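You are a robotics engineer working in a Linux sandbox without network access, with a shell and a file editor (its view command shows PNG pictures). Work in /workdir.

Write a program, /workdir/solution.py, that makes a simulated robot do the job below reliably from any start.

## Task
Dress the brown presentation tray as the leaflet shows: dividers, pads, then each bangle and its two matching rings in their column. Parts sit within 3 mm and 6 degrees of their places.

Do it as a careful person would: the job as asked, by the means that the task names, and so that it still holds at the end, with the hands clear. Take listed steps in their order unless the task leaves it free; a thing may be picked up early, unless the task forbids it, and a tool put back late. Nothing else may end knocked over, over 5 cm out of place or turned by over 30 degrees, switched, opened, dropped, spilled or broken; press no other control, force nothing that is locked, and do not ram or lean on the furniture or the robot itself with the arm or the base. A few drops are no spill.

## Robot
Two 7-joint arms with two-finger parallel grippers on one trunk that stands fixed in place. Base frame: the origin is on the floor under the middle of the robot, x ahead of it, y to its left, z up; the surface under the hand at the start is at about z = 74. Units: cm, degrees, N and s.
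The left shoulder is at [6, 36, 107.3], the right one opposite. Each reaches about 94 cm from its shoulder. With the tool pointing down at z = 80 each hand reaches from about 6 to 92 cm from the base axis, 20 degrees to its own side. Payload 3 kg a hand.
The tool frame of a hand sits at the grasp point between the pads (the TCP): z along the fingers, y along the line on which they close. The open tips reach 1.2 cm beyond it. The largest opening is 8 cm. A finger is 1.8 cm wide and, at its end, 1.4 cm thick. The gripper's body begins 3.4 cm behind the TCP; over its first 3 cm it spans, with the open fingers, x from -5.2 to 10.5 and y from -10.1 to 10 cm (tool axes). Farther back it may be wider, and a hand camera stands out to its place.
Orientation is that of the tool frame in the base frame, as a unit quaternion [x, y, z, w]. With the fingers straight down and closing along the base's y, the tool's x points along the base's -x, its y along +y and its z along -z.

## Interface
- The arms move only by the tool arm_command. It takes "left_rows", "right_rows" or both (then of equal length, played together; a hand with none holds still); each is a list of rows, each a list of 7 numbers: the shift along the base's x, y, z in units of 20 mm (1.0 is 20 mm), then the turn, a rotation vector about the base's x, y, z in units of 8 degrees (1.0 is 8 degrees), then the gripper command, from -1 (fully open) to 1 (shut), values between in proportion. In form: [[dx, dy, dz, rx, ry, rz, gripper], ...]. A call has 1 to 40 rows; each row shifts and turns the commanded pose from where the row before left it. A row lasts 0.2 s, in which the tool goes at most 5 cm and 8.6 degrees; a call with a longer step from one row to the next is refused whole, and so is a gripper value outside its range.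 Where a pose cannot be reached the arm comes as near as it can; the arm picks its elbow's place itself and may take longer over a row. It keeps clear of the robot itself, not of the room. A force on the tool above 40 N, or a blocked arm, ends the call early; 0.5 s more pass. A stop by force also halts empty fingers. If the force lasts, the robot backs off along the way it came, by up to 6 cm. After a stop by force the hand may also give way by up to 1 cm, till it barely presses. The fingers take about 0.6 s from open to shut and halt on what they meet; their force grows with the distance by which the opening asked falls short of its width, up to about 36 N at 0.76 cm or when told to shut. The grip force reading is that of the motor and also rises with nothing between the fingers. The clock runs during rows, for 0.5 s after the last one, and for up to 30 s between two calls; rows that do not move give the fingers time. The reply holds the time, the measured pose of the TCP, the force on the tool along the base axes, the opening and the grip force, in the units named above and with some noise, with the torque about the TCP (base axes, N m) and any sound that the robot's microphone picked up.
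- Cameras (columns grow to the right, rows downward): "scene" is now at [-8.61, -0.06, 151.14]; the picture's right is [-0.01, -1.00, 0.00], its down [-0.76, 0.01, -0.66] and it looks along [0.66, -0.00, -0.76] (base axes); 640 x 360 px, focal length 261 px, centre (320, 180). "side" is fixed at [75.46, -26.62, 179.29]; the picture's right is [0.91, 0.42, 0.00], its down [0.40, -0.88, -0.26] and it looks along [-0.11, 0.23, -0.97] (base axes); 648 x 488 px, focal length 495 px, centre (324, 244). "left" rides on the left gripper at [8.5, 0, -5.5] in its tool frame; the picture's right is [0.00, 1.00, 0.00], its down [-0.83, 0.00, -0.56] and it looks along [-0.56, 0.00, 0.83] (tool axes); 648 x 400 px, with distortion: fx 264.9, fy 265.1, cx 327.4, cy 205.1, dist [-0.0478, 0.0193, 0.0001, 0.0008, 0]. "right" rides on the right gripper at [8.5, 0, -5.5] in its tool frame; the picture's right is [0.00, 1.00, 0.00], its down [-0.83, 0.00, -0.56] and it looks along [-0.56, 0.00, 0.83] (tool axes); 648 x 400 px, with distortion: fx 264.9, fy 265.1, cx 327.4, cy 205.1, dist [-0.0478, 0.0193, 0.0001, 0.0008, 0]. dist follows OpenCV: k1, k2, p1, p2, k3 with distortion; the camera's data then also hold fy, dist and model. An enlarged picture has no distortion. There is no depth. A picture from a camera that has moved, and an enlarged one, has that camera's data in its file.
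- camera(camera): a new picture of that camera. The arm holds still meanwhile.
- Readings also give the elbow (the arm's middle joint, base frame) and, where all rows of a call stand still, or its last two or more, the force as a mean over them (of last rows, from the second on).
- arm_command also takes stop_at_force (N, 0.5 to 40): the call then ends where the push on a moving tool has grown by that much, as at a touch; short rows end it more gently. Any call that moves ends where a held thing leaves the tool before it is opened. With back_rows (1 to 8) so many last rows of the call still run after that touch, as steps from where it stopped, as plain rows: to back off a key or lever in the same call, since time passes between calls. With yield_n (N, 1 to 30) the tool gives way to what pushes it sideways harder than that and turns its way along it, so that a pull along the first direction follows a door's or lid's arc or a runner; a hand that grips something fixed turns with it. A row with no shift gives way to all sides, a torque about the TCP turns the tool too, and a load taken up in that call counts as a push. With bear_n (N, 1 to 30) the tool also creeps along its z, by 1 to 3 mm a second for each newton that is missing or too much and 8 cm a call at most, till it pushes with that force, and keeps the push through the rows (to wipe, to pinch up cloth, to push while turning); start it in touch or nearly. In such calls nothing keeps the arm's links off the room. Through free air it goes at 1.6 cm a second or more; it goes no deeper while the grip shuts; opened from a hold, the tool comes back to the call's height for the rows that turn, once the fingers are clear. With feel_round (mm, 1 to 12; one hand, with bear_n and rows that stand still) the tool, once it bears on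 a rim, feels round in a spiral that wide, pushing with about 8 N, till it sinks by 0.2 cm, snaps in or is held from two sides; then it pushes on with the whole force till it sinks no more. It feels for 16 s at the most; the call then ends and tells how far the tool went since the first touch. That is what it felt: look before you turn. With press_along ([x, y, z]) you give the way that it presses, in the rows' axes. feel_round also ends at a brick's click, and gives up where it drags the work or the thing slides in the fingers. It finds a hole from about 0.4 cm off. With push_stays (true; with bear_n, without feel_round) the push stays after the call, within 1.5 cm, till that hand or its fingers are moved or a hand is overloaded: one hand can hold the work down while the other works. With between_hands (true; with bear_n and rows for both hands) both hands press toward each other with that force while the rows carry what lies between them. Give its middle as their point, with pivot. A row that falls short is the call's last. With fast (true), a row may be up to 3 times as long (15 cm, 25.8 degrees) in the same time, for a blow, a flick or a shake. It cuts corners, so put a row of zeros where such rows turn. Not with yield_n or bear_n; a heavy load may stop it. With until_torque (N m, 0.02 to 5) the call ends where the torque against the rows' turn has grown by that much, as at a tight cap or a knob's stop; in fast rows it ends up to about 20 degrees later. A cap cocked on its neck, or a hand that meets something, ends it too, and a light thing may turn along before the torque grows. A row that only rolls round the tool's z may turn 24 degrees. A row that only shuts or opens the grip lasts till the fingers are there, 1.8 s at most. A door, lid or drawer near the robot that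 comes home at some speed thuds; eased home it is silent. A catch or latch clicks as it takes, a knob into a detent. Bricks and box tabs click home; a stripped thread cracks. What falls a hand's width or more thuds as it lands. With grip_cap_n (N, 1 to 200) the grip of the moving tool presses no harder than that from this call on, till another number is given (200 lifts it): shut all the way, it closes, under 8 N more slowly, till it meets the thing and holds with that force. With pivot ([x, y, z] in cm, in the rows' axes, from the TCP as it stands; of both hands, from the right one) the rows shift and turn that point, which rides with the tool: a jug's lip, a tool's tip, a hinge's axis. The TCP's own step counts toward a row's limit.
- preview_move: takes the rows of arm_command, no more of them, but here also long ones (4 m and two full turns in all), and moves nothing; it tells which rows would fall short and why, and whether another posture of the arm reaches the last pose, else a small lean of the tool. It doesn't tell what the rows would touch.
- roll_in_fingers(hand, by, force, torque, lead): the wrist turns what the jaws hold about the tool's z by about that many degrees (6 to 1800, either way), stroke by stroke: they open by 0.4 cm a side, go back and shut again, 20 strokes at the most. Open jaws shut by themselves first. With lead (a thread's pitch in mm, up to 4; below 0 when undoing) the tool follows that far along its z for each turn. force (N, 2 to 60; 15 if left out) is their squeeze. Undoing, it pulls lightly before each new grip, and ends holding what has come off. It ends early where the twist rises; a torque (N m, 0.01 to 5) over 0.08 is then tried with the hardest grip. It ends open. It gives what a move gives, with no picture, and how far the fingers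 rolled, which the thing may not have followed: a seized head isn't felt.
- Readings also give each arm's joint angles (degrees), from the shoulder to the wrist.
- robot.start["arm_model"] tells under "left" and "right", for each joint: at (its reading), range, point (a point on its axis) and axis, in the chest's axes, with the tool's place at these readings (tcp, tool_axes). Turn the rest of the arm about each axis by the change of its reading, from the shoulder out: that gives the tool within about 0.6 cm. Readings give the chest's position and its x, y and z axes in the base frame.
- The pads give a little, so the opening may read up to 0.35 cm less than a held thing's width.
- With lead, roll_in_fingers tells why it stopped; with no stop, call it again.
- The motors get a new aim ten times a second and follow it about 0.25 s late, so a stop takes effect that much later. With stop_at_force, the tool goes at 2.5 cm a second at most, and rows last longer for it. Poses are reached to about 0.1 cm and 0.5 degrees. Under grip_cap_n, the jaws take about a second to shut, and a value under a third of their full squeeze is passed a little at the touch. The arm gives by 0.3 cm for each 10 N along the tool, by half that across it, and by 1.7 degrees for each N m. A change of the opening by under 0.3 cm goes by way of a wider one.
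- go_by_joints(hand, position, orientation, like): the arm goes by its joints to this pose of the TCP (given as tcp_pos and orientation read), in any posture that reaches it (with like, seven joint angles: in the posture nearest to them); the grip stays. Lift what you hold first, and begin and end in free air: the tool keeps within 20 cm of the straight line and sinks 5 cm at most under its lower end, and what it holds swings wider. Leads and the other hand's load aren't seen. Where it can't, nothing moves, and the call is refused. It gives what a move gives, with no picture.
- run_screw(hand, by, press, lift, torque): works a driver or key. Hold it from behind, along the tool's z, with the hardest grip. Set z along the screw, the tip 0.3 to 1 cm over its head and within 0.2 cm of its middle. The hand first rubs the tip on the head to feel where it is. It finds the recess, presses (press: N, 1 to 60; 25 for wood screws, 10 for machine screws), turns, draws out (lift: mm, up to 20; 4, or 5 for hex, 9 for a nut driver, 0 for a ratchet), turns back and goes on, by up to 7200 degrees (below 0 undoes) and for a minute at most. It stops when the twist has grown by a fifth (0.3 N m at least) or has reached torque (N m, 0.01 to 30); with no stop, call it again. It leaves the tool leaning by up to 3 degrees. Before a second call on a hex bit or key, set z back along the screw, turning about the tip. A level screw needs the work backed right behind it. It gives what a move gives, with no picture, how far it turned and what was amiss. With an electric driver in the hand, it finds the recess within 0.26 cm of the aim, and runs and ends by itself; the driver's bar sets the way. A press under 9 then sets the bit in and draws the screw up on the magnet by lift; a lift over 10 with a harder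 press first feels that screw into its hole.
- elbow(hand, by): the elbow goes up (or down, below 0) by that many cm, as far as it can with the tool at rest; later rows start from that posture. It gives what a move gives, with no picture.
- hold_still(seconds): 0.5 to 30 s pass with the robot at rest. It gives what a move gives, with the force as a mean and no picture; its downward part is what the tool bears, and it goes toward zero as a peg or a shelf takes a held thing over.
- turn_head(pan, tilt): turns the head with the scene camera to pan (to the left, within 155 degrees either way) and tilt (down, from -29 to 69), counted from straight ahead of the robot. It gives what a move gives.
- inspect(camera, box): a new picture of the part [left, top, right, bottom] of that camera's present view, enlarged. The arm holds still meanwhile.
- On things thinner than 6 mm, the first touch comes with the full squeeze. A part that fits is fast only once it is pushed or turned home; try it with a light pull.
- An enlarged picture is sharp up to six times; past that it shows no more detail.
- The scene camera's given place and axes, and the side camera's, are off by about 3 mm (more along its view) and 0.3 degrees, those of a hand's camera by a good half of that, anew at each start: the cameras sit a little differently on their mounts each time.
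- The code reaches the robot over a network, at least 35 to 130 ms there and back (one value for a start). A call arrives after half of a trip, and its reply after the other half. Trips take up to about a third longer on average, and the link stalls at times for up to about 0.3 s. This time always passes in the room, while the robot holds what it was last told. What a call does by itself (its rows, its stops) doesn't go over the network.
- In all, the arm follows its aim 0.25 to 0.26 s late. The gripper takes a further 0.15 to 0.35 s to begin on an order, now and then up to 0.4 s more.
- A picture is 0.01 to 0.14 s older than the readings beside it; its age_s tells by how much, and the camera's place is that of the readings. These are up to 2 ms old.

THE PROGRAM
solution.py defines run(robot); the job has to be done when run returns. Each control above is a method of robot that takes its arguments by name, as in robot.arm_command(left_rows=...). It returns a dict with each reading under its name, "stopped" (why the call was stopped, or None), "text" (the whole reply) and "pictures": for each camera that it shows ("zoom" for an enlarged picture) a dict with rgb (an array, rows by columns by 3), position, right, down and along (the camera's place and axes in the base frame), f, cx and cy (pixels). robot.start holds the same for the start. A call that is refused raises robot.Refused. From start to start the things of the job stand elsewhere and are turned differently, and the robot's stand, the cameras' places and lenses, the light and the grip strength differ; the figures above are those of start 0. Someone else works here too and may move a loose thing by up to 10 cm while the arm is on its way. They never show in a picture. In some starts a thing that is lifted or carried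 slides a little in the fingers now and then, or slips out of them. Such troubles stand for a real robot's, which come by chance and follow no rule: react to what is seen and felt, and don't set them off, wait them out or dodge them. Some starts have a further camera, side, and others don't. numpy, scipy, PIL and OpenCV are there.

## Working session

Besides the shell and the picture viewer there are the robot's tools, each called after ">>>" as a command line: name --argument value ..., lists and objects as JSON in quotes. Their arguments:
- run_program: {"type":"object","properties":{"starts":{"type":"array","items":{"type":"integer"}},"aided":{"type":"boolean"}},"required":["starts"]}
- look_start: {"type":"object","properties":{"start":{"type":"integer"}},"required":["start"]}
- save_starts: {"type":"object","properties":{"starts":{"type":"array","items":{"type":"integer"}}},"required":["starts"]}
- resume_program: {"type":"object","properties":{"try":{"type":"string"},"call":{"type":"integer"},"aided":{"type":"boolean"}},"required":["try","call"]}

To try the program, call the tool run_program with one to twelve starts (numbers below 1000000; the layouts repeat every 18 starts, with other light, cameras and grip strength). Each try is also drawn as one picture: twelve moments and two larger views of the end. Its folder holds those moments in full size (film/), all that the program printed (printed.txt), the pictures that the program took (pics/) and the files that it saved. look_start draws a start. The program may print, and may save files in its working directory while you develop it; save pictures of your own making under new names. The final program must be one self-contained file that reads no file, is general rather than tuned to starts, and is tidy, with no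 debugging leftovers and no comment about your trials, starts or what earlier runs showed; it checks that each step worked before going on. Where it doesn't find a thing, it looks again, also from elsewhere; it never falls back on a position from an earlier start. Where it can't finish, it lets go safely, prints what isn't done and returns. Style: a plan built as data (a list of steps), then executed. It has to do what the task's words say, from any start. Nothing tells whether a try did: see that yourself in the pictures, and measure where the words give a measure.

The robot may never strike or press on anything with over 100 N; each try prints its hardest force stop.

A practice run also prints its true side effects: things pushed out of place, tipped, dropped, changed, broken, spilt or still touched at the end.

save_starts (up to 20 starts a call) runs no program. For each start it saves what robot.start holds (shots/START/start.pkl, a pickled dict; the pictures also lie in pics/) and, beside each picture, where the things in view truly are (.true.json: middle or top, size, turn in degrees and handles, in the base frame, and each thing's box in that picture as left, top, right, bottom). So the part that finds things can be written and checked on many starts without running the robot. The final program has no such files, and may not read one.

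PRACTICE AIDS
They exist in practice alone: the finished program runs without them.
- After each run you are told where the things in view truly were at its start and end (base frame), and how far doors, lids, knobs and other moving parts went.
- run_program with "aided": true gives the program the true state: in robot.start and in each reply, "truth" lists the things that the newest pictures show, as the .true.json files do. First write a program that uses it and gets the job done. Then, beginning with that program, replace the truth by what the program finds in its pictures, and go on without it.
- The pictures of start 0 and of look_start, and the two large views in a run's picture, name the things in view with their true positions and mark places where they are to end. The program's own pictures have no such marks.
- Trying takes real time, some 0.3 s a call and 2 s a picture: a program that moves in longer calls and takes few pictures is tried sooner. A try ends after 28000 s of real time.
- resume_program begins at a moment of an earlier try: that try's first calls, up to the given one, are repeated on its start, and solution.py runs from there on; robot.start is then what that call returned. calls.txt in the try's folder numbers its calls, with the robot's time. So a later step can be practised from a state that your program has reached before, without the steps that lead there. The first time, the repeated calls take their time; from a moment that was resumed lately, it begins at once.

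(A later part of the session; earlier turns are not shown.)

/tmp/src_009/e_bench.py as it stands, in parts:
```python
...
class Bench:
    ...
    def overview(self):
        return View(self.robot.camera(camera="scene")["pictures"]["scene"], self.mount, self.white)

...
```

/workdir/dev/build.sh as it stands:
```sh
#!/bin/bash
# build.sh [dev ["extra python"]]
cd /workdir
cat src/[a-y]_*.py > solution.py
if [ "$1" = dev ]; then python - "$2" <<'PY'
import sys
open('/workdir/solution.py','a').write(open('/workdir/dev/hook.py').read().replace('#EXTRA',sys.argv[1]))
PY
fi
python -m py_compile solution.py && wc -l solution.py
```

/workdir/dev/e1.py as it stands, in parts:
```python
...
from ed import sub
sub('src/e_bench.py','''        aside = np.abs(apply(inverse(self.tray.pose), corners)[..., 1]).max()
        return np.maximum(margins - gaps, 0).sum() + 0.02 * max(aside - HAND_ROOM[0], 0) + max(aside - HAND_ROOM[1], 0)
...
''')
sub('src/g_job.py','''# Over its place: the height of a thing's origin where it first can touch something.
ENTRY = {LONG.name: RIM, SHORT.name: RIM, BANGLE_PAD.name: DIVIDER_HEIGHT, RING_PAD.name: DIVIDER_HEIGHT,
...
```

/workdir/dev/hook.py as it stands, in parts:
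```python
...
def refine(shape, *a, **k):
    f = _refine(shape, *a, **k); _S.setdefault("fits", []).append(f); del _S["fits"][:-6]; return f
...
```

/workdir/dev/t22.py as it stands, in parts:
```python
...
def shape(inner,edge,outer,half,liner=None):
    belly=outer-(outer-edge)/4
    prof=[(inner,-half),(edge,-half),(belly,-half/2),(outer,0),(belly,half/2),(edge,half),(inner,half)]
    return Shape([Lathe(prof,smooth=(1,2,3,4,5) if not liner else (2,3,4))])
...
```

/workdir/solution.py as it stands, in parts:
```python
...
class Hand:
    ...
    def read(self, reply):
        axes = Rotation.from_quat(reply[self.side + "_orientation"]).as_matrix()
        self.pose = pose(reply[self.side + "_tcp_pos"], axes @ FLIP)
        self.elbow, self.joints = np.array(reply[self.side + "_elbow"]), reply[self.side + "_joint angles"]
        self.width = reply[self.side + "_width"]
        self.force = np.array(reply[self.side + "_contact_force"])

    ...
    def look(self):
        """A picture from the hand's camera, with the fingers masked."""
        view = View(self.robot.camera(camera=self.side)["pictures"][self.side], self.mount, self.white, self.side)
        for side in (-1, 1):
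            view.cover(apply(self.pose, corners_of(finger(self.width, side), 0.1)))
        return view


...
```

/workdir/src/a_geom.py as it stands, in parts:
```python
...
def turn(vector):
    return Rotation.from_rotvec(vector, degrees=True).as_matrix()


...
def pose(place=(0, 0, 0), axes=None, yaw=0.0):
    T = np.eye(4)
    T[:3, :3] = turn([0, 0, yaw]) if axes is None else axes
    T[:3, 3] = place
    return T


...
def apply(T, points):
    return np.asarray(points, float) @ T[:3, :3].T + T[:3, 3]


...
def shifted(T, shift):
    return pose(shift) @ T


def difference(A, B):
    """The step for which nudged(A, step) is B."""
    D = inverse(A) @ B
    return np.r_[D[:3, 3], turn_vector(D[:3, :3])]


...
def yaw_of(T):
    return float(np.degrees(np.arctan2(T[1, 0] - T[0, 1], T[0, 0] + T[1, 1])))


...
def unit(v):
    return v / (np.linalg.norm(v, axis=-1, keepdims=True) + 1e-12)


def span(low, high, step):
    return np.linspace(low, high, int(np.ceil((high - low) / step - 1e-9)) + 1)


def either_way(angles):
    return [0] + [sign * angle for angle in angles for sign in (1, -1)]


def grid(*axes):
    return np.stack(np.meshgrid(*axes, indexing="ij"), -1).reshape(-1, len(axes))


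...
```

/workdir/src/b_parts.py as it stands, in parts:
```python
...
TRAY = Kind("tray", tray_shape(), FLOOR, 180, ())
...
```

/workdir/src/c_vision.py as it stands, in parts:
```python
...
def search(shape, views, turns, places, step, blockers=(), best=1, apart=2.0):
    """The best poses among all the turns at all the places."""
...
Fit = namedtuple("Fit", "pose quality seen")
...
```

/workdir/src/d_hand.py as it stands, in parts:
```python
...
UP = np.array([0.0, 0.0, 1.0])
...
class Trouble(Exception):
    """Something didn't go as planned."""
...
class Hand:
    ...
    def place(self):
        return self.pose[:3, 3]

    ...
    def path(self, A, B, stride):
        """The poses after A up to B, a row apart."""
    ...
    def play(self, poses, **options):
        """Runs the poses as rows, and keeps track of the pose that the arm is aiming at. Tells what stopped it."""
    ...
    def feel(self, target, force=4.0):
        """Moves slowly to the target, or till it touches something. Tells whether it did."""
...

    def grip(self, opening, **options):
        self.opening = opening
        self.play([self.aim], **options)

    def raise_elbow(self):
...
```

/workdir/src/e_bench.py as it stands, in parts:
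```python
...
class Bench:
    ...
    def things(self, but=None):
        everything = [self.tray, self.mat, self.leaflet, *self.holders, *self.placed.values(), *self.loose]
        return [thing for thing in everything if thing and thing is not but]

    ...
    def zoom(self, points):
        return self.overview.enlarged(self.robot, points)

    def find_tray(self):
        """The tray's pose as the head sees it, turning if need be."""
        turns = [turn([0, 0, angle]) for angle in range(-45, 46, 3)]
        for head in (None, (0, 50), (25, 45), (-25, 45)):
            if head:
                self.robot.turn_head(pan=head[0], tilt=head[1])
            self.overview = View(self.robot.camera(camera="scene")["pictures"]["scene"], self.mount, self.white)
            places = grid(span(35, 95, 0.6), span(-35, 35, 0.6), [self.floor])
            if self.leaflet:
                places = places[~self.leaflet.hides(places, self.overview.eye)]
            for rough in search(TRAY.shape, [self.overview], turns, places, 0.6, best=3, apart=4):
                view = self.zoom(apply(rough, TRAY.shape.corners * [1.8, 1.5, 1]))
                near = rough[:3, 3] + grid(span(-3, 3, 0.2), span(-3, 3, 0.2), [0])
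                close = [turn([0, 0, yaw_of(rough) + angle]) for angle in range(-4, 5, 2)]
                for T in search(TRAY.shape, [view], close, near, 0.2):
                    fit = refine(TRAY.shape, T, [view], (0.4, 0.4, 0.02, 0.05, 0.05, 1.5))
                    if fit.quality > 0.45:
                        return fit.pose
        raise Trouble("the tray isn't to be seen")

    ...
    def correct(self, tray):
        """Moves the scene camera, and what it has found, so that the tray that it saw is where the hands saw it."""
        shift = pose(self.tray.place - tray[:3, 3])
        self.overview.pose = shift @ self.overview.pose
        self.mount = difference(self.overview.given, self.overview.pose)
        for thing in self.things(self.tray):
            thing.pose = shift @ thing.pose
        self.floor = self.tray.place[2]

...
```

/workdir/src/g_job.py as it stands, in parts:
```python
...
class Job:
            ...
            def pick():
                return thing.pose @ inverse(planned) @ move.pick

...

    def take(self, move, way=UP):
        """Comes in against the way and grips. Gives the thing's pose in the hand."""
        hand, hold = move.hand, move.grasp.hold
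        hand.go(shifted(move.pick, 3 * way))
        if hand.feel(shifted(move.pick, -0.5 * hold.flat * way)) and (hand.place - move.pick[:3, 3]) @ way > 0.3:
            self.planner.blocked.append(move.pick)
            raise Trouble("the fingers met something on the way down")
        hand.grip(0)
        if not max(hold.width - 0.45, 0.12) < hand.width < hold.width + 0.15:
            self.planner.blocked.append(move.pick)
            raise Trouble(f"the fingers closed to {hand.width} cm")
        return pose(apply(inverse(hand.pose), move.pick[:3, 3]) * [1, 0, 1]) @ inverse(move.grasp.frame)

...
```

```bash
cd /workdir && python - <<'E'
import sys
sys.path.insert(0,'dev'); from ed import sub
sub('src/e_bench.py',
'''    def find_tray(self):
        """The tray's pose as the head sees it, turning if need be."""
''','''    def shift_camera(self, shift):
        self.overview.pose = shifted(self.overview.pose, shift)
        self.mount = difference(self.overview.given, self.overview.pose)

    def fit_tray(self, rough):
        """The tray in an enlarged picture, near a rough pose, and as far away as its size tells."""
        view = self.zoom(apply(rough, TRAY.shape.corners * [1.8, 1.5, 1]))
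        near = rough[:3, 3] + grid(span(-3, 3, 0.2), span(-3, 3, 0.2), [0])
        turns = [turn([0, 0, yaw_of(rough) + angle]) for angle in range(-4, 5, 2)]
        start, = search(TRAY.shape, [view], turns, near, 0.2) or [rough]
        ray = unit(start[:3, 3] - view.eye)
        fits = [refine(TRAY.shape, shifted(start, back * ray), [view], (0.5, 0.4, 0.5, 0.05, 0.05, 1.5))
                for back in either_way([1.2])]
        return max(fits, key=lambda fit: fit.quality)

    def find_tray(self):
        """The tray's pose as the head sees it, turning if need be. The camera is set at the right distance by it."""
''',
'''            for rough in search(TRAY.shape, [self.overview], turns, places, 0.6, best=3, apart=4):
                view = self.zoom(apply(rough, TRAY.shape.corners * [1.8, 1.5, 1]))
                near = rough[:3, 3] + grid(span(-3, 3, 0.2), span(-3, 3, 0.2), [0])
                close = [turn([0, 0, yaw_of(rough) + angle]) for angle in range(-4, 5, 2)]
                for T in search(TRAY.shape, [view], close, near, 0.2):
                    fit = refine(TRAY.shape, T, [view], (0.4, 0.4, 0.02, 0.05, 0.05, 1.5))
                    if fit.quality > 0.45:
                        return fit.pose
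''','''            best = Fit(None, 0.5 if self.placed else 0.62, 0.0)
            for rough in search(TRAY.shape, [self.overview], turns, places, 0.6, best=4, apart=4):
                best = max(best, self.fit_tray(rough), key=lambda fit: fit.quality)
                if best.quality > 0.68:
                    break
            if best.pose is not None:
                ray = best.pose[:3, 3] - self.overview.eye
                shift = ray * (self.floor - best.pose[2, 3]) / ray[2]
                self.shift_camera(shift)
                return shifted(best.pose, shift)
''',
'''        shift = pose(self.tray.place - tray[:3, 3])
        self.overview.pose = shift @ self.overview.pose
        self.mount = difference(self.overview.given, self.overview.pose)
        for thing in self.things(self.tray):
            thing.pose = shift @ thing.pose
''','''        shift = self.tray.place - tray[:3, 3]
        self.shift_camera(shift)
        for thing in self.things(self.tray):
            thing.pose = shifted(thing.pose, shift)
''')
sub('src/d_hand.py',
'''    def grip(self, opening, **options):
        self.opening = opening
        self.play([self.aim], **options)
''','''    def feel_through(self, target):
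        """The same, but a touch counts only if it is felt again at that place."""
        before = None
        while self.feel(target):
            gap = np.linalg.norm(target[:3, 3] - self.place)
            if gap < 0.3 or before is not None and gap > before - 0.2:
                return True
            before = gap
        return False

    def grip(self, opening):
        self.opening = opening
        self.play([self.aim])
''')
sub('src/g_job.py',
'''        if hand.feel(shifted(move.pick, -0.5 * hold.flat * way)) and (hand.place - move.pick[:3, 3]) @ way > 0.3:
''','''        touched = hand.feel_through(shifted(move.pick, -0.5 * hold.flat * way))
        if touched and (hand.place - move.pick[:3, 3]) @ way > 0.3:
''')
E
grep -n '\.grip(' src/*.py dev/hook.py | cut -c1-120
```

```text
src/g_job.py:301:        hand.grip(0)
src/g_job.py:342:        hand.grip(4.5)
src/g_job.py:435:        hand.grip(min(max(move.grasp.hold.slack, hand.opening, hand.width + 0.5), WIDEST))
dev/hook.py:120:        m.hand.go(shifted(L, 6 * UP), L); m.hand.grip(8); m.hand.go(shifted(L, 5 * L[:3, 2]), shifted(L,
dev/hook.py:128:        s.travel(m.hand, pose(H[:3, 3] + 6 * UP, yaw=yaw_of(H))); m.hand.go(shifted(H, 3 * UP), H); m.ha
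dev/hook.py:133:        H = shifted(m.put, P - (m.put @ h)[:3, 3]); s.travel(m.hand, H); m.hand.grip(3.6); m.hand.openin
```

```bash
cd /workdir && python - <<'E'
import sys
sys.path.insert(0,'dev'); from ed import sub
sub('src/d_hand.py',
'''    def feel_through(self, target):
        """The same, but a touch counts only if it is felt again at that place."""
        before = None
        while self.feel(target):
            gap = np.linalg.norm(target[:3, 3] - self.place)
            if gap < 0.3 or before is not None and gap > before - 0.2:
                return True
            before = gap
        return False

''','')
sub('src/g_job.py',
'''    def take(self, move, way=UP):
''','''    def reach_in(self, move, way):
        """Feels its way to the thing. A touch before it is there counts only if it is felt again at that place."""
        hand, before = move.hand, np.inf
        while hand.feel(shifted(move.pick, -0.5 * move.grasp.hold.flat * way)):
            gap = (hand.place - move.pick[:3, 3]) @ way
            if gap < 0.3:
                break
            if gap > before - 0.2:
                self.planner.blocked.append(move.pick)
                raise Trouble("the fingers met something on the way down")
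            before = gap

    def take(self, move, way=UP):
''',
'''        touched = hand.feel_through(shifted(move.pick, -0.5 * hold.flat * way))
        if touched and (hand.place - move.pick[:3, 3]) @ way > 0.3:
            self.planner.blocked.append(move.pick)
            raise Trouble("the fingers met something on the way down")
''','''        self.reach_in(move, way)
''')
E
dev/build.sh; W=170 FROM=38 TO=84 dev/lg.sh 027_start181 | grep -vE 'elbow'; W=170 FROM=95 TO=125 dev/lg.sh 027_start183 | grep -vE 'elbow'
```

```text
1931 solution.py
[40 50s] survey 18 rb 87,27 .66; cb 63,8 .72; cb 56,22 .70; cr 66,24 .60; ps 84,-23 .80; ps 81,-23 .77; pl 87,-23 .57; yr 66,-14 .67; yr 71,-19 .55; cb 75,43 .77; cr 75,3
[40 50s] STEP long divider cpu 41
[41 50s] choose right cost 10.7/6.4 pick [86.76 -22.92 78.5] yaw 89.0 tilt 22.9 put [77.54 4.67 78.5] yaw 89.9 tilt 24.0 
[44 88s] sight [86.97 -22.44 75.26] yaw 89.9 tilt 1.1 q .62 est-true [.04 .06 .01]
[46 93s] near True [86.9 -22.44 75.33] yaw 89.9 tilt .8 [.69, .82] est-true [-.02 .06 .07]
[49 98s] feel False off [-.46 -.04 1.22] f [.2 -.8 -.7]
[53 104s] TROUBLE the fingers closed to .0 cm 
[53 104s] PRINT long divider: the fingers closed to .0 cm
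[53 104s] STEP long divider cpu 45
[62 115s] tray True [77.52 5.13 75.39] yaw .1 tilt .0 [.31, .7] .27
[62 115s] tri 3 [86.93 -22.49 75.22] yaw 89.9 tilt .5 -> [86.91 -22.47 75.26] yaw 89.9 tilt .9 q .75 est-true [-. .03 .01]
[62 115s] sight [86.91 -22.47 75.26] yaw 89.9 tilt .9 q .79 est-true [-. .03 .01]
[63 115s] choose right cost 20.5/10.6 pick [86.75 -22.84 78.27] yaw 91.8 tilt 25.5 put [77.52 4.76 78.41] yaw 90.1 tilt 24.0 
[66 140s] sight [86.93 -22.44 75.23] yaw 90.0 tilt .6 q .73 est-true [.02 .06 -.02]
[68 144s] near True [86.89 -22.44 75.26] yaw 90.0 tilt .2 [.78, .89] est-true [-.02 .06 .01]
[70 149s] feel False off [-.02 -.04 -.06] f [.1 -.1 .6]
[71 150s] took w .22 err [-.02 .13 -.02] f [-4.2 -.5 .3]
[73 154s] tray True [77.5 5.06 75.47] yaw -.0 tilt .1 [.89, .85] .6
[74 154s] held [.14 .02 -.02 -.08 .19 -.01] w .22 [.13, .26] est-true [-.03 .25 .11]
[76 158s] feel True off [.03 -. 1.36] f [.8 .5 .9]
[77 161s] feel: ['first touch: [.0, -.02, -.84]'] True
[77 161s] pressed True off [.05 -. .08] [.04 -1.61 .12]
[81 166s] tray True [77.57 4.89 75.46] yaw -.0 tilt .1 [.26, .83] .62
[84 170s] tray True [77.58 4.9 75.46] yaw -.0 tilt .1 [.83, .86] .87
[84 170s] in_place long divider True [.05 .03 .01 -.01 -.01 .02] q .77 
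[84 170s] STEP left short divider cpu 71
[95 200s] took w .28 err [.1 -.05 .01] f [-2.7 .3 -.4]
[97 204s] tray True [67.85 -.28 75.5] yaw .9 tilt .0 [.92, .87] .75
[98 204s] held [-.19 -.05 .07 .23 -.41 .05] w .28 [.32, .35] est-true [.02 -.26 .12]
[100 212s] feel True off [-.05 -.02 1.61] f [.2 -.4 .2]
[101 230s] feel: ['first touch: [.08, .01, -.04]'] False
[102 247s] feel: ['first touch: [.06, .01, -.03]'] False
[103 264s] feel: ['irst touch: [-.06, .38, -.02]'] False
[103 264s] pressed False off [.12 .37 1.09] [.13 -.06 -.82]
[107 269s] head tray [67.99 -.24 75.55] yaw -.7 tilt .1 [.55]
[107 269s] AGAIN moved True [67.99 -.24 75.55] yaw -.7 tilt .1 [.55]
[109 275s] tray True [68.08 -. 75.5] yaw -.9 tilt .0 [.55, .88] .71
[110 275s] held [.34 -.05 .31 -.22 -5.63 -.04] w .28 [.16, .33] est-true [.08 -.03 .12] TILT 6 z 87.6
[112 283s] feel True off [-.04 .11 2.35] f [-.3 . .1]
[113 288s] feel: ['first touch: [.06, -.37, -1.8]'] True
[113 288s] pressed True off [.04 -.25 .14] [.06 -.08 .23]
[117 292s] tray True [68.2 -.21 75.54] yaw -.7 tilt .1 [.33, .76] .78
[120 297s] tray True [68.2 -.21 75.53] yaw -.7 tilt .1 [.76, .78] .92
[120 297s] in_place right short divider True [.03 .01 .01 .02 -.03 .01] q .79 TRUE [.07 -. -.05]
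[120 297s] STEP left bangle pad cpu 58
[120 297s] REVIEW
[123 301s] head tray [68.12 -.45 75.54] yaw -.5 tilt .1 [.52]
[123 301s] AGAIN moved False [68.2 -.21 75.53] yaw -.7 tilt .1 [.52]
```

```bash
cd /workdir && python - <<'E'
import sys
sys.path.insert(0,'dev'); from ed import sub
sub('src/g_job.py',
'''        while hand.feel(shifted(move.pick, -0.5 * move.grasp.hold.flat * way)):
            gap = (hand.place - move.pick[:3, 3]) @ way
            if gap < 0.3:
                break
            if gap > before - 0.2:
                self.planner.blocked.append(move.pick)
                raise Trouble("the fingers met something on the way down")
            before = gap
''','''        while True:
            touched = hand.feel(shifted(move.pick, -0.5 * move.grasp.hold.flat * way))
            gap = (hand.place - move.pick[:3, 3]) @ way
            if gap < (0.3 if touched else 0.5):
                return
            if gap > before - 0.2:
                self.planner.blocked.append(move.pick)
                raise Trouble("the fingers met something on the way" if touched else "the arm doesn't reach it")
            before = gap
''')
E
dev/build.sh dev 'DEV["troubles"]=6; DEV["stop"]=lambda n,v,t: "pad" in n'
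```

```text
2135 solution.py
```

>>> run_program --starts '[185,183,181,199,173,106,107,126,191,150]' --aided true

```text
start 185: the program ran to its end; ended at 202 s after 106 calls; force stops 0; side effects: none; picture: runs/028_start185/film.png
truly, at the start (base frame, cm): long divider middle [71.9, -22.5, 76.5], turned -90.0 degrees; short divider middle [65.5, -22.5, 76.5], turned -90.0 degrees; short divider middle [68.7, -22.5, 76.5], turned -90.0 degrees; bangle pad middle [79.5, 35.6, 75.6], turned 114.0 degrees; red resin bangle middle [69.3, 24.5, 75.8], turned -90.0 degrees; ring pad middle [47.8, 12.9, 77.0], turned -54.0 degrees; yellow resin ring middle [55.5, -18.5, 76.4], turned -90.0 degrees; yellow resin ring middle [50.5, -13.5, 76.4], turned -90.0 degrees; bangle pad middle [54.4, 24.5, 76.6], turned 95.0 degrees; green resin bangle middle [48.9, 43.2, 75.8], turned -97.0 degrees; ring pad middle [60.0, 33.1, 77.0], turned -90.0 degrees; red resin ring middle [50.5, -23.5, 76.4], turned -90.0 degrees; red resin ring middle [55.5, -13.5, 76.4], turned -90.0 degrees; bangle pad middle [60.0, 42.5, 76.6], turned -90.0 degrees; yellow resin bangle middle [77.2, 45.7, 75.3], turned -92.0 degrees; ring pad middle [41.8, 30.2, 76.0], turned 163.0 degrees
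truly, at the end (base frame, cm): long divider middle [62.6, 4.7, 76.7], turned -92.0 degrees; short divider middle [62.8, 8.4, 76.7], turned 178.0 degrees; short divider middle [62.5, 0.9, 76.7], turned 178.0 degrees; bangle pad middle [79.5, 35.6, 75.6], turned 114.0 degrees; red resin bangle middle [69.4, 24.5, 75.8], turned -90.0 degrees; ring pad middle [47.9, 12.8, 77.0], turned -54.0 degrees; yellow resin ring middle [55.7, -18.5, 76.4], turned -90.0 degrees; yellow resin ring middle [50.7, -13.5, 76.4], turned -90.0 degrees; bangle pad middle [54.5, 24.5, 76.6], turned 95.0 degrees; green resin bangle middle [48.9, 43.1, 75.8], turned -97.0 degrees; ring pad middle [60.1, 33.1, 77.0], turned -90.0 degrees; red resin ring middle [50.7, -23.5, 76.4], turned -90.0 degrees; red resin ring middle [55.7, -13.5, 76.4], turned -90.0 degrees; bangle pad middle [60.0, 42.5, 76.6], turned -90.0 degrees; yellow resin bangle middle [77.2, 45.7, 75.3], turned -92.0 degrees; ring pad middle [41.8, 30.2, 76.0], turned 163.0 degrees

start 183: the program ran to its end; ended at 214 s after 107 calls; force stops 0; side effects: none; picture: runs/028_start183/film.png
truly, at the start (base frame, cm): long divider middle [76.9, -27.5, 76.5], turned -90.0 degrees; short divider middle [70.5, -27.5, 76.5], turned -90.0 degrees; short divider middle [73.7, -27.5, 76.5], turned -90.0 degrees; bangle pad middle [53.6, 37.2, 76.6], turned -170.0 degrees; red resin bangle middle [52.7, 14.8, 75.8], turned 28.0 degrees; ring pad middle [46.5, 26.0, 76.0], turned 156.0 degrees; yellow resin ring middle [60.5, -23.5, 76.4], turned -90.0 degrees; yellow resin ring middle [55.5, -18.5, 76.4], turned -90.0 degrees; bangle pad middle [65.0, 18.7, 76.6], turned -90.0 degrees; green resin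 bangle middle [76.6, 20.5, 75.8], turned -123.0 degrees; ring pad middle [65.0, 28.1, 77.0], turned -90.0 degrees; red resin ring middle [55.5, -28.5, 76.4], turned -90.0 degrees; red resin ring middle [60.5, -18.5, 76.4], turned -90.0 degrees; bangle pad middle [65.0, 37.5, 76.6], turned -90.0 degrees; yellow resin bangle middle [84.4, 35.1, 74.8], turned -7.0 degrees; ring pad middle [47.3, -6.9, 76.5], turned -169.0 degrees
truly, at the end (base frame, cm): long divider middle [67.7, -0.4, 76.7], turned -90.0 degrees; short divider middle [67.6, 3.4, 76.7], turned 180.0 degrees; short divider middle [67.7, -4.1, 76.7], turned 180.0 degrees; bangle pad middle [53.6, 37.2, 76.6], turned -170.0 degrees; red resin bangle middle [52.8, 14.8, 75.8], turned 28.0 degrees; ring pad middle [46.5, 26.0, 76.0], turned 156.0 degrees; yellow resin ring middle [60.6, -23.5, 76.4], turned -90.0 degrees; yellow resin ring middle [55.6, -18.5, 76.4], turned -90.0 degrees; bangle pad middle [65.1, 18.7, 76.6], turned -90.0 degrees; green resin bangle middle [76.7, 20.5, 75.8], turned -123.0 degrees; ring pad middle [65.0, 28.1, 77.0], turned -90.0 degrees; red resin ring middle [55.6, -28.5, 76.4], turned -90.0 degrees; red resin ring middle [60.6, -18.5, 76.4], turned -90.0 degrees; bangle pad middle [65.0, 37.5, 76.6], turned -90.0 degrees; yellow resin bangle middle [84.4, 35.1, 74.8], turned -7.0 degrees; ring pad middle [47.4, -6.9, 76.0], turned -171.0 degrees

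start 181: the program ran to its end; ended at 186 s after 103 calls; force stops 0; side effects: none; picture: runs/028_start181/film.png
truly, at the start (base frame, cm): long divider middle [86.9, -22.5, 76.5], turned -90.0 degrees; short divider middle [80.5, -22.5, 76.5], turned -90.0 degrees; short divider middle [83.7, -22.5, 76.5], turned -90.0 degrees; bangle pad middle [55.9, 21.4, 75.6], turned -121.0 degrees; red resin bangle middle [86.4, 26.3, 75.8], turned -57.0 degrees; ring pad middle [55.8, 35.3, 76.0], turned 104.0 degrees; yellow resin ring middle [70.5, -18.5, 76.4], turned -90.0 degrees; yellow resin ring middle [65.5, -13.5, 76.4], turned -90.0 degrees; bangle pad middle [62.9, 8.3, 76.6], turned 45.0 degrees; green resin bangle middle [84.3, 42.5, 75.8], turned -90.0 degrees; ring pad middle [75.0, 33.1, 77.0], turned -90.0 degrees; red resin ring middle [65.5, -23.5, 76.4], turned -90.0 degrees; red resin ring middle [70.5, -13.5, 76.4], turned -90.0 degrees; bangle pad middle [75.0, 42.5, 76.6], turned -90.0 degrees; yellow resin bangle middle [92.6, 39.5, 75.3], turned 91.0 degrees; ring pad middle [66.0, 23.7, 77.0], turned -90.0 degrees
truly, at the end (base frame, cm): long divider middle [77.5, 5.0, 76.7], turned -90.0 degrees; short divider middle [77.5, 8.7, 76.7], turned 180.0 degrees; short divider middle [77.5, 1.2, 76.7], turned 180.0 degrees; bangle pad middle [55.9, 21.4, 75.6], turned -121.0 degrees; red resin bangle middle [86.4, 26.3, 75.8], turned -57.0 degrees; ring pad middle [55.8, 35.3, 76.0], turned 104.0 degrees; yellow resin ring middle [70.5, -18.5, 76.4], turned -90.0 degrees; yellow resin ring middle [65.5, -13.5, 76.4], turned -90.0 degrees; bangle pad middle [62.9, 8.3, 76.6], turned 45.0 degrees; green resin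 bangle middle [84.3, 42.5, 75.8], turned -90.0 degrees; ring pad middle [75.0, 33.1, 77.0], turned -90.0 degrees; red resin ring middle [65.5, -23.5, 76.4], turned -90.0 degrees; red resin ring middle [70.5, -13.5, 76.4], turned -90.0 degrees; bangle pad middle [75.0, 42.5, 76.6], turned -90.0 degrees; yellow resin bangle middle [92.6, 39.5, 75.3], turned 91.0 degrees; ring pad middle [66.0, 23.7, 77.0], turned -90.0 degrees

start 199: the program ran to its end; ended at 194 s after 104 calls; force stops 0; side effects: none; picture: runs/028_start199/film.png
truly, at the start (base frame, cm): long divider middle [86.9, -22.5, 76.5], turned -90.0 degrees; short divider middle [80.5, -22.5, 76.5], turned -90.0 degrees; short divider middle [83.7, -22.5, 76.5], turned -90.0 degrees; bangle pad middle [55.9, 21.4, 75.6], turned -121.0 degrees; red resin bangle middle [86.4, 26.3, 75.8], turned -57.0 degrees; ring pad middle [55.8, 35.3, 76.0], turned 104.0 degrees; yellow resin ring middle [70.5, -18.5, 76.4], turned -90.0 degrees; yellow resin ring middle [65.5, -13.5, 76.4], turned -90.0 degrees; bangle pad middle [62.9, 8.3, 76.6], turned 45.0 degrees; green resin bangle middle [84.3, 42.5, 75.8], turned -90.0 degrees; ring pad middle [75.0, 33.1, 77.0], turned -90.0 degrees; red resin ring middle [65.5, -23.5, 76.4], turned -90.0 degrees; red resin ring middle [70.5, -13.5, 76.4], turned -90.0 degrees; bangle pad middle [75.0, 42.5, 76.6], turned -90.0 degrees; yellow resin bangle middle [92.6, 39.5, 75.3], turned 91.0 degrees; ring pad middle [66.0, 23.7, 77.0], turned -90.0 degrees
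truly, at the end (base frame, cm): long divider middle [77.4, 5.3, 76.7], turned -90.0 degrees; short divider middle [77.4, 9.0, 76.7], turned 180.0 degrees; short divider middle [77.4, 1.6, 76.7], turned 180.0 degrees; bangle pad middle [55.9, 21.4, 75.6], turned -121.0 degrees; red resin bangle middle [86.4, 26.3, 75.8], turned -57.0 degrees; ring pad middle [55.8, 35.3, 76.0], turned 104.0 degrees; yellow resin ring middle [70.6, -18.5, 76.4], turned -90.0 degrees; yellow resin ring middle [65.6, -13.5, 76.4], turned -90.0 degrees; bangle pad middle [62.9, 8.3, 76.6], turned 45.0 degrees; green resin bangle middle [84.3, 42.5, 75.8], turned -90.0 degrees; ring pad middle [75.0, 33.1, 77.0], turned -90.0 degrees; red resin ring middle [65.6, -23.5, 76.4], turned -90.0 degrees; red resin ring middle [70.6, -13.5, 76.4], turned -90.0 degrees; bangle pad middle [75.0, 42.5, 76.6], turned -90.0 degrees; yellow resin bangle middle [92.6, 39.5, 75.3], turned 91.0 degrees; ring pad middle [66.0, 23.7, 77.0], turned -90.0 degrees

start 173: the program ran to its end; ended at 226 s after 109 calls; force stops 0; side effects: none; picture: runs/028_start173/film.png
truly, at the start (base frame, cm): long divider middle [76.9, -32.5, 76.5], turned -90.0 degrees; short divider middle [70.5, -32.5, 76.5], turned -90.0 degrees; short divider middle [73.7, -32.5, 76.5], turned -90.0 degrees; bangle pad middle [56.0, 23.1, 76.6], turned -90.0 degrees; red resin bangle middle [83.2, 37.0, 74.8], turned 97.0 degrees; ring pad middle [48.6, 34.3, 76.6], turned -151.0 degrees; yellow resin ring middle [60.5, -28.5, 76.4], turned -90.0 degrees; yellow resin ring middle [55.5, -23.5, 76.4], turned -90.0 degrees; bangle pad middle [65.0, 13.7, 76.6], turned -90.0 degrees; green resin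 bangle middle [74.3, 32.5, 75.8], turned -90.0 degrees; ring pad middle [84.3, 25.4, 76.5], turned 120.0 degrees; red resin ring middle [55.5, -33.5, 76.4], turned -90.0 degrees; red resin ring middle [60.5, -23.5, 76.4], turned -90.0 degrees; bangle pad middle [46.2, 21.8, 75.6], turned 47.0 degrees; yellow resin bangle middle [74.3, 23.5, 75.8], turned -90.0 degrees; ring pad middle [45.8, 1.7, 76.0], turned 36.0 degrees
truly, at the end (base frame, cm): long divider middle [67.7, -5.0, 76.7], turned -90.0 degrees; short divider middle [67.7, -1.3, 76.7], turned -180.0 degrees; short divider middle [67.7, -8.8, 76.7], turned -179.0 degrees; bangle pad middle [56.0, 23.1, 76.6], turned -90.0 degrees; red resin bangle middle [83.2, 37.0, 74.8], turned 97.0 degrees; ring pad middle [48.5, 34.3, 76.6], turned -152.0 degrees; yellow resin ring middle [60.6, -28.5, 76.4], turned -90.0 degrees; yellow resin ring middle [55.6, -23.5, 76.4], turned -90.0 degrees; bangle pad middle [65.0, 13.7, 76.6], turned -90.0 degrees; green resin bangle middle [74.3, 32.5, 75.8], turned -90.0 degrees; ring pad middle [84.3, 25.5, 76.5], turned 120.0 degrees; red resin ring middle [55.6, -33.5, 76.4], turned -90.0 degrees; red resin ring middle [60.6, -23.5, 76.4], turned -90.0 degrees; bangle pad middle [46.2, 21.8, 75.6], turned 47.0 degrees; yellow resin bangle middle [74.3, 23.5, 75.8], turned -90.0 degrees; ring pad middle [45.8, 1.7, 76.0], turned 36.0 degrees

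start 106: the program ran to its end; ended at 199 s after 107 calls; force stops 0; side effects: none; picture: runs/028_start106/film.png
truly, at the start (base frame, cm): long divider middle [71.9, -22.5, 76.5], turned -90.0 degrees; short divider middle [65.5, -22.5, 76.5], turned -90.0 degrees; short divider middle [68.7, -22.5, 76.5], turned -90.0 degrees; bangle pad middle [45.9, 6.4, 76.5], turned 133.0 degrees; red resin bangle middle [43.1, 17.9, 74.8], turned 22.0 degrees; ring pad middle [51.6, 36.4, 77.0], turned -2.0 degrees; yellow resin ring middle [55.5, -18.5, 76.4], turned -90.0 degrees; yellow resin ring middle [50.5, -13.5, 76.4], turned -90.0 degrees; bangle pad middle [56.7, 24.4, 76.6], turned -86.0 degrees; green resin bangle middle [70.7, 45.6, 75.8], turned -111.0 degrees; ring pad middle [60.0, 33.1, 77.0], turned -90.0 degrees; red resin ring middle [50.5, -23.5, 76.4], turned -90.0 degrees; red resin ring middle [55.5, -13.5, 76.4], turned -90.0 degrees; bangle pad middle [60.0, 42.5, 76.6], turned -90.0 degrees; yellow resin bangle middle [71.5, 33.9, 75.8], turned 33.0 degrees; ring pad middle [40.6, 36.1, 76.0], turned -38.0 degrees
truly, at the end (base frame, cm): long divider middle [62.9, 4.7, 76.7], turned -89.0 degrees; short divider middle [62.9, 8.5, 76.7], turned -179.0 degrees; short divider middle [63.0, 1.0, 76.7], turned -179.0 degrees; bangle pad middle [45.9, 6.4, 76.5], turned 133.0 degrees; red resin bangle middle [43.1, 17.9, 74.8], turned 22.0 degrees; ring pad middle [51.6, 36.4, 77.0], turned -2.0 degrees; yellow resin ring middle [55.7, -18.5, 76.4], turned -90.0 degrees; yellow resin ring middle [50.7, -13.5, 76.4], turned -90.0 degrees; bangle pad middle [56.8, 24.4, 76.6], turned -86.0 degrees; green resin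 bangle middle [70.7, 45.6, 75.8], turned -111.0 degrees; ring pad middle [60.0, 33.1, 77.0], turned -90.0 degrees; red resin ring middle [50.7, -23.5, 76.4], turned -90.0 degrees; red resin ring middle [55.7, -13.5, 76.4], turned -90.0 degrees; bangle pad middle [60.0, 42.5, 76.6], turned -90.0 degrees; yellow resin bangle middle [71.5, 33.9, 75.8], turned 33.0 degrees; ring pad middle [40.6, 36.1, 76.0], turned -38.0 degrees

start 107: the program ran to its end; ended at 283 s after 131 calls; force stops 0; side effects: none; picture: runs/028_start107/film.png
truly, at the start (base frame, cm): long divider middle [81.9, -22.5, 76.5], turned -90.0 degrees; short divider middle [75.5, -22.5, 76.5], turned -90.0 degrees; short divider middle [78.7, -22.5, 76.5], turned -90.0 degrees; bangle pad middle [57.0, 27.6, 76.6], turned 5.0 degrees; red resin bangle middle [80.6, 23.6, 75.8], turned -50.0 degrees; ring pad middle [58.0, 44.7, 77.0], turned 42.0 degrees; yellow resin ring middle [65.5, -18.5, 76.4], turned -90.0 degrees; yellow resin ring middle [60.5, -13.5, 76.4], turned -90.0 degrees; bangle pad middle [68.5, 29.8, 76.6], turned -69.0 degrees; green resin bangle middle [85.7, 42.8, 75.5], turned -110.0 degrees; ring pad middle [53.9, 13.7, 76.7], turned -38.0 degrees; red resin ring middle [60.5, -23.5, 76.4], turned -90.0 degrees; red resin ring middle [65.5, -13.5, 76.4], turned -90.0 degrees; bangle pad middle [69.2, 45.0, 76.6], turned -104.0 degrees; yellow resin bangle middle [79.3, 33.5, 75.8], turned -90.0 degrees; ring pad middle [57.9, -5.2, 77.0], turned -136.0 degrees
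truly, at the end (base frame, cm): long divider middle [72.6, 5.1, 76.7], turned -91.0 degrees; short divider middle [72.6, 8.8, 76.7], turned 179.0 degrees; short divider middle [72.5, 1.4, 76.7], turned 179.0 degrees; bangle pad middle [57.0, 27.6, 76.6], turned 5.0 degrees; red resin bangle middle [80.6, 23.6, 75.8], turned -50.0 degrees; ring pad middle [58.0, 44.7, 77.0], turned 42.0 degrees; yellow resin ring middle [65.5, -18.5, 76.4], turned -90.0 degrees; yellow resin ring middle [60.5, -13.5, 76.4], turned -90.0 degrees; bangle pad middle [68.5, 29.8, 76.6], turned -69.0 degrees; green resin bangle middle [85.7, 42.8, 75.5], turned -110.0 degrees; ring pad middle [53.9, 13.7, 76.7], turned -38.0 degrees; red resin ring middle [60.5, -23.5, 76.4], turned -90.0 degrees; red resin ring middle [65.5, -13.5, 76.4], turned -90.0 degrees; bangle pad middle [69.2, 45.0, 76.6], turned -104.0 degrees; yellow resin bangle middle [79.3, 33.5, 75.8], turned -90.0 degrees; ring pad middle [57.9, -5.2, 77.0], turned -136.0 degrees

start 126: the program ran to its end; ended at 216 s after 107 calls; force stops 0; side effects: none; picture: runs/028_start126/film.png
truly, at the start (base frame, cm): long divider middle [76.9, -27.5, 76.5], turned -90.0 degrees; short divider middle [70.5, -27.5, 76.5], turned -90.0 degrees; short divider middle [73.7, -27.5, 76.5], turned -90.0 degrees; bangle pad middle [46.3, 19.7, 75.6], turned -151.0 degrees; red resin bangle middle [51.2, 6.0, 75.7], turned 93.0 degrees; ring pad middle [54.1, 39.3, 77.0], turned -95.0 degrees; yellow resin ring middle [60.5, -23.5, 76.4], turned -90.0 degrees; yellow resin ring middle [55.5, -18.5, 76.4], turned -90.0 degrees; bangle pad middle [65.0, 18.7, 76.6], turned -90.0 degrees; green resin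 bangle middle [84.0, 27.2, 74.8], turned -154.0 degrees; ring pad middle [74.3, 38.7, 77.0], turned 79.0 degrees; red resin ring middle [55.5, -28.5, 76.4], turned -90.0 degrees; red resin ring middle [60.5, -18.5, 76.4], turned -90.0 degrees; bangle pad middle [65.0, 37.5, 76.6], turned -90.0 degrees; yellow resin bangle middle [74.0, 17.9, 75.8], turned 69.0 degrees; ring pad middle [56.0, 18.7, 77.0], turned -90.0 degrees
truly, at the end (base frame, cm): long divider middle [67.8, -0.1, 76.7], turned -91.0 degrees; short divider middle [67.9, 3.7, 76.7], turned 179.0 degrees; short divider middle [67.8, -3.8, 76.7], turned 180.0 degrees; bangle pad middle [46.3, 19.7, 75.6], turned -151.0 degrees; red resin bangle middle [51.2, 6.0, 75.7], turned 93.0 degrees; ring pad middle [54.1, 39.3, 77.0], turned -95.0 degrees; yellow resin ring middle [60.5, -23.5, 76.4], turned -90.0 degrees; yellow resin ring middle [55.5, -18.5, 76.4], turned -90.0 degrees; bangle pad middle [65.0, 18.7, 76.6], turned -90.0 degrees; green resin bangle middle [84.0, 27.2, 74.8], turned -154.0 degrees; ring pad middle [74.3, 38.7, 77.0], turned 79.0 degrees; red resin ring middle [55.5, -28.5, 76.4], turned -90.0 degrees; red resin ring middle [60.5, -18.5, 76.4], turned -90.0 degrees; bangle pad middle [65.0, 37.5, 76.6], turned -90.0 degrees; yellow resin bangle middle [74.0, 17.9, 75.8], turned 69.0 degrees; ring pad middle [56.0, 18.7, 77.0], turned -90.0 degrees

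start 191: the program ran to its end; ended at 198 s after 106 calls; force stops 0; side effects: none; picture: runs/028_start191/film.png
truly, at the start (base frame, cm): long divider middle [76.9, -32.5, 76.5], turned -90.0 degrees; short divider middle [70.5, -32.5, 76.5], turned -90.0 degrees; short divider middle [73.7, -32.5, 76.5], turned -90.0 degrees; bangle pad middle [56.0, 23.1, 76.6], turned -90.0 degrees; red resin bangle middle [83.2, 37.0, 74.8], turned 97.0 degrees; ring pad middle [48.5, 34.3, 76.6], turned -151.0 degrees; yellow resin ring middle [60.5, -28.5, 76.4], turned -90.0 degrees; yellow resin ring middle [55.5, -23.5, 76.4], turned -90.0 degrees; bangle pad middle [65.0, 13.7, 76.6], turned -90.0 degrees; green resin bangle middle [74.3, 32.5, 75.8], turned -90.0 degrees; ring pad middle [84.3, 25.5, 76.5], turned 120.0 degrees; red resin ring middle [55.5, -33.5, 76.4], turned -90.0 degrees; red resin ring middle [60.5, -23.5, 76.4], turned -90.0 degrees; bangle pad middle [46.2, 21.8, 75.6], turned 47.0 degrees; yellow resin bangle middle [74.3, 23.5, 75.8], turned -90.0 degrees; ring pad middle [45.8, 1.7, 76.0], turned 36.0 degrees
truly, at the end (base frame, cm): long divider middle [67.4, -5.0, 76.7], turned -90.0 degrees; short divider middle [67.4, -1.3, 76.7], turned -180.0 degrees; short divider middle [67.4, -8.8, 76.7], turned -180.0 degrees; bangle pad middle [56.0, 23.1, 76.6], turned -90.0 degrees; red resin bangle middle [83.2, 37.0, 74.8], turned 97.0 degrees; ring pad middle [48.5, 34.3, 76.6], turned -151.0 degrees; yellow resin ring middle [60.5, -28.5, 76.4], turned -90.0 degrees; yellow resin ring middle [55.5, -23.5, 76.4], turned -90.0 degrees; bangle pad middle [65.0, 13.7, 76.6], turned -90.0 degrees; green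 resin bangle middle [74.3, 32.5, 75.8], turned -90.0 degrees; ring pad middle [84.3, 25.5, 76.5], turned 120.0 degrees; red resin ring middle [55.5, -33.5, 76.4], turned -90.0 degrees; red resin ring middle [60.5, -23.5, 76.4], turned -90.0 degrees; bangle pad middle [46.2, 21.8, 75.6], turned 47.0 degrees; yellow resin bangle middle [74.3, 23.5, 75.8], turned -90.0 degrees; ring pad middle [45.8, 1.7, 76.0], turned 36.0 degrees

start 150: the program ran to its end; ended at 188 s after 104 calls; force stops 0; side effects: none; picture: runs/028_start150/film.png
truly, at the start (base frame, cm): long divider middle [71.9, -22.5, 76.5], turned -90.0 degrees; short divider middle [65.5, -22.5, 76.5], turned -90.0 degrees; short divider middle [68.7, -22.5, 76.5], turned -90.0 degrees; bangle pad middle [46.7, 42.9, 76.6], turned -70.0 degrees; red resin bangle middle [69.9, 27.9, 75.8], turned 2.0 degrees; ring pad middle [70.9, 45.4, 77.0], turned 104.0 degrees; yellow resin ring middle [55.5, -18.5, 76.4], turned -90.0 degrees; yellow resin ring middle [50.5, -13.5, 76.4], turned -90.0 degrees; bangle pad middle [48.2, 5.9, 76.6], turned -19.0 degrees; green resin bangle middle [80.4, 31.7, 74.8], turned -112.0 degrees; ring pad middle [60.0, 33.1, 77.0], turned -90.0 degrees; red resin ring middle [50.5, -23.5, 76.4], turned -90.0 degrees; red resin ring middle [55.5, -13.5, 76.4], turned -90.0 degrees; bangle pad middle [57.6, 45.2, 76.6], turned 96.0 degrees; yellow resin bangle middle [49.7, 32.7, 75.8], turned -157.0 degrees; ring pad middle [41.4, 21.4, 76.0], turned -106.0 degrees
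truly, at the end (base frame, cm): long divider middle [62.4, 5.0, 76.7], turned -90.0 degrees; short divider middle [62.5, 8.7, 76.7], turned 180.0 degrees; short divider middle [62.4, 1.2, 76.7], turned 180.0 degrees; bangle pad middle [46.7, 42.9, 76.6], turned -70.0 degrees; red resin bangle middle [69.9, 27.9, 75.8], turned 2.0 degrees; ring pad middle [70.9, 45.4, 77.0], turned 104.0 degrees; yellow resin ring middle [55.5, -18.5, 76.4], turned -90.0 degrees; yellow resin ring middle [50.5, -13.5, 76.4], turned -90.0 degrees; bangle pad middle [48.2, 5.9, 76.6], turned -19.0 degrees; green resin bangle middle [80.4, 31.7, 74.8], turned -112.0 degrees; ring pad middle [60.0, 33.1, 77.0], turned -90.0 degrees; red resin ring middle [50.5, -23.5, 76.4], turned -90.0 degrees; red resin ring middle [55.5, -13.5, 76.4], turned -90.0 degrees; bangle pad middle [57.6, 45.2, 76.6], turned 96.0 degrees; yellow resin bangle middle [49.7, 32.7, 75.8], turned -157.0 degrees; ring pad middle [41.4, 21.4, 76.0], turned -106.0 degrees
```

```bash
cd /workdir && for d in runs/028_*; do echo "== $d"; grep -E 'head tray|TROUBLE|PRINT .*(left its|finding)|SOUND|AGAIN|held|pressed|STOP' $d/log.txt | sed 's/  */ /g; s/\[ /[/g; s/ \]/]/g; s/\([][ -]\)0\./\1./g' | sed -E 's/held \[.*\] w \S+ \[.*\] est-true/held/; s/\] \[.*\]$/]/' | cut -c1-90 | tr '\n' ';' | cut -c1-900; echo; done
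```

```text
== runs/028_start106
[4 4s] head tray [63.16 4.87 75.5] yaw -.2 tilt .1 [.87];[34 47s] head tray [63.16 4.88 75.5] yaw -.2 tilt .1 [.86];[52 101s] held [.12 -.04 -.04];[54 107s] pressed True off [.01 . .03];[74 134s] held [.15 .01 .];[78 152s] pressed True off [-.02 -.25 .01];[97 179s] held [.07 .04 -.02];[100 191s] pressed True off [.15 -.24 .04];

== runs/028_start107
[4 4s] head tray [73.19 5.32 75.5] yaw -.0 tilt .0 [.88];[34 49s] head tray [73.19 5.32 75.5] yaw -.1 tilt .0 [.88];[50 101s] STOP stopped in row 17 (right hand): the held thing left the tool; the commanded;[53 106s] TROUBLE stopped in row 17 (right hand): the held thing left the tool ;[53 106s] PRINT long divider: stopped in row 17 (right hand): the held thing left the tool;[75 164s] held [-.08 -.05 .07];[77 170s] pressed True off [-.02 -.01 -.05];[98 202s] held [-.04 -.11 -.06];[101 228s] pressed True off [.17 -.05 -.01];[120 255s] held [-.05 -.11 -.05];[124 275s] pressed True off [-.25 .38 -.03];

== runs/028_start126
[4 4s] head tray [68.15 -.41 75.5] yaw -.3 tilt .0 [.91];[34 48s] head tray [68.15 -.41 75.5] yaw -.3 tilt .0 [.9];[52 107s] held [.04 -.04 -.05];[56 119s] pressed True off [.03 -.05 -.01];[75 145s] held [.06 -.02 .03];[78 155s] pressed True off [.03 .05 .06];[97 182s] held [. .03 -.06];[100 206s] pressed True off [.17 -.11 -.02];

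== runs/028_start150
[4 4s] head tray [63.36 4.33 75.5] yaw -.3 tilt .0 [.89];[34 48s] head tray [63.35 4.32 75.5] yaw -.3 tilt .0 [.88];[52 105s] held [.01 -. .02];[54 111s] pressed True off [-.06 .08 -.09];[74 138s] held [-.03 -.04 .01];[76 146s] pressed True off [.03 .12 .02];[95 172s] held [-.06 -.04 .02];[97 180s] pressed True off [-.06 .05 .03];

== runs/028_start173
[4 4s] head tray [66.65 -4.89 75.5] yaw .1 tilt .1 [.86];[34 48s] head tray [66.65 -4.91 75.5] yaw .2 tilt .1 [.86];[53 104s] held [.15 -.01 -.];[56 115s] pressed True off [-.28 -.12 .03];[76 142s] held [.06 .03 .];[80 166s] pressed True off [.03 -.11 .1];[99 192s] held [.06 -.03 .09];[102 218s] pressed True off [.16 . .05];

== runs/028_start181
[4 4s] head tray [78.27 4.31 75.5] yaw -.1 tilt .0 [.79];[34 48s] head tray [78.28 4.31 75.5] yaw -.1 tilt .1 [.79];[52 102s] held [-. .01 -.04];[54 108s] pressed True off [.01 .05 -.02];[73 134s] held [-.02 .04 .07];[75 143s] pressed True off [.06 -. -.];[94 169s] held [-.05 .07 -.01];[96 178s] pressed True off [.07 -.01 -.];

== runs/028_start183
[4 4s] head tray [68.35 .68 75.5] yaw .2 tilt .0 [.9];[34 50s] head tray [68.35 .67 75.5] yaw .2 tilt .0 [.9];[52 109s] held [.01 -. .03];[55 118s] pressed True off [-.01 -.18 .02];[75 147s] held [.03 -.04 .04];[78 160s] pressed True off [-.24 .04 -.01];[97 188s] held [.03 -.02 .04];[100 205s] pressed True off [.02 -.34 .03];

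== runs/028_start185
[4 5s] head tray [63.81 5.51 75.5] yaw .2 tilt .1 [.89];[34 48s] head tray [63.81 5.52 75.5] yaw .2 tilt .1 [.89];[52 103s] held [.03 . .01];[54 108s] pressed True off [-.12 .02 .01];[74 135s] held [.06 .07 .03];[77 148s] pressed True off [.05 -.29 .04];[96 174s] held [.06 .03 -.06];[99 194s] pressed True off [-.11 -.19 -.02];

== runs/028_start191
[4 4s] head tray [67.13 -5.19 75.5] yaw .1 tilt .0 [.9];[34 50s] head tray [67.14 -5.19 75.5] yaw .1 tilt .0 [.91];[52 105s] held [-.05 -.01 .08];[55 115s] pressed True off [-.11 .01 .06];[75 143s] held [-.06 -.01 .14];[78 154s] pressed True off [-.08 .07 .08];[97 182s] held [-.02 .05 .13];[99 190s] pressed True off [-.01 .07 .04];

== runs/028_start199
[4 4s] head tray [76.67 4.85 75.5] yaw .0 tilt .1 [.81];[34 49s] head tray [76.67 4.85 75.5] yaw .0 tilt .1 [.81];[52 102s] held [.03 -.09 .05];[55 113s] pressed True off [-.19 .3 .];[74 141s] held [.03 -.01 -.14];[76 150s] pressed True off [-.04 .05 -.06];[95 177s] held [.02 -.05 .09];[97 186s] pressed True off [-.05 -.03 .08];
```

```bash
cd /workdir && cp -r src dev/src_backup_0730 && dev/build.sh && grep -nE 'open\(|pickle|truth|DEV|_log|import ' solution.py; grep -n '.\{121,\}' solution.py | cut -c1-80; grep -n 'print(' solution.py; grep -niE '#.*(trial|start [0-9]|earlier run|tried|practice)' solution.py; head -12 solution.py; tail -30 solution.py
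```

```text
1932 solution.py
1:import itertools
2:from collections import namedtuple
3:from dataclasses import dataclass, field
5:import cv2
6:import numpy as np
7:from scipy.spatial import cKDTree
8:from scipy.spatial.transform import Rotation
1854:                    print(f"{step.name}: it has left its place")
1916:            print(f"{name}: {trouble}")
1932:    print("Not done: " + ", ".join(undone) if undone else "The tray is dressed.")
import itertools
from collections import namedtuple
from dataclasses import dataclass, field

import cv2
import numpy as np
from scipy.spatial import cKDTree
from scipy.spatial.transform import Rotation


# ------------------------------------------------------------------ poses (4 x 4; cm and degrees)

        """Whether a step is still to do, what it needs is there, and nothing lies on top of it."""
        placed = self.bench.placed
        covered = any(step.name in other.needs and other.name in placed for other in self.bench.plan)
        return step.name not in placed and not covered and all(name in placed for name in step.needs)


def persist(name, action, *arguments):
    """Tries an action till it works. Tells whether it did."""
    for _ in range(ATTEMPTS):
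        try:
            action(*arguments)
            return True
        except Exception as trouble:
            print(f"{name}: {trouble}")
    return False


def run(robot):
    plan = make_plan()
    job = Job(robot, plan)
    if persist("finding the tray", job.prepare):
        for _ in range(ROUNDS):
            for step in filter(job.is_due, plan):
                persist(step.name, job.attempt, step)
            persist("looking it over", job.review)
            if not any(map(job.is_due, plan)):
                break
    persist("clearing the hands", job.make_way)
    undone = [step.name for step in plan if step.name not in job.bench.placed]
    print("Not done: " + ", ".join(undone) if undone else "The tray is dressed.")
```

```bash
cd /workdir && python - <<'E'
p='src/a_geom.py'; s=open(p).read()
s='''"""Dresses the presentation tray as the leaflet shows: dividers, pads, bangles, rings.

make_plan lists the steps, and run executes them. Things are found by fitting their outlines to the
pictures. Each step finds its part, grips it, measures how it sits in the fingers, feels it into its
place and checks it there; a step that fails is begun again from a new look.
"""

'''+s
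open(p,'w').write(s)
E
dev/build.sh && md5sum solution.py && cp solution.py dev/solution_v1.py
```

```text
1939 solution.py
29dad5fc4b0efa39ce4d7d8ef07453b7  solution.py
```

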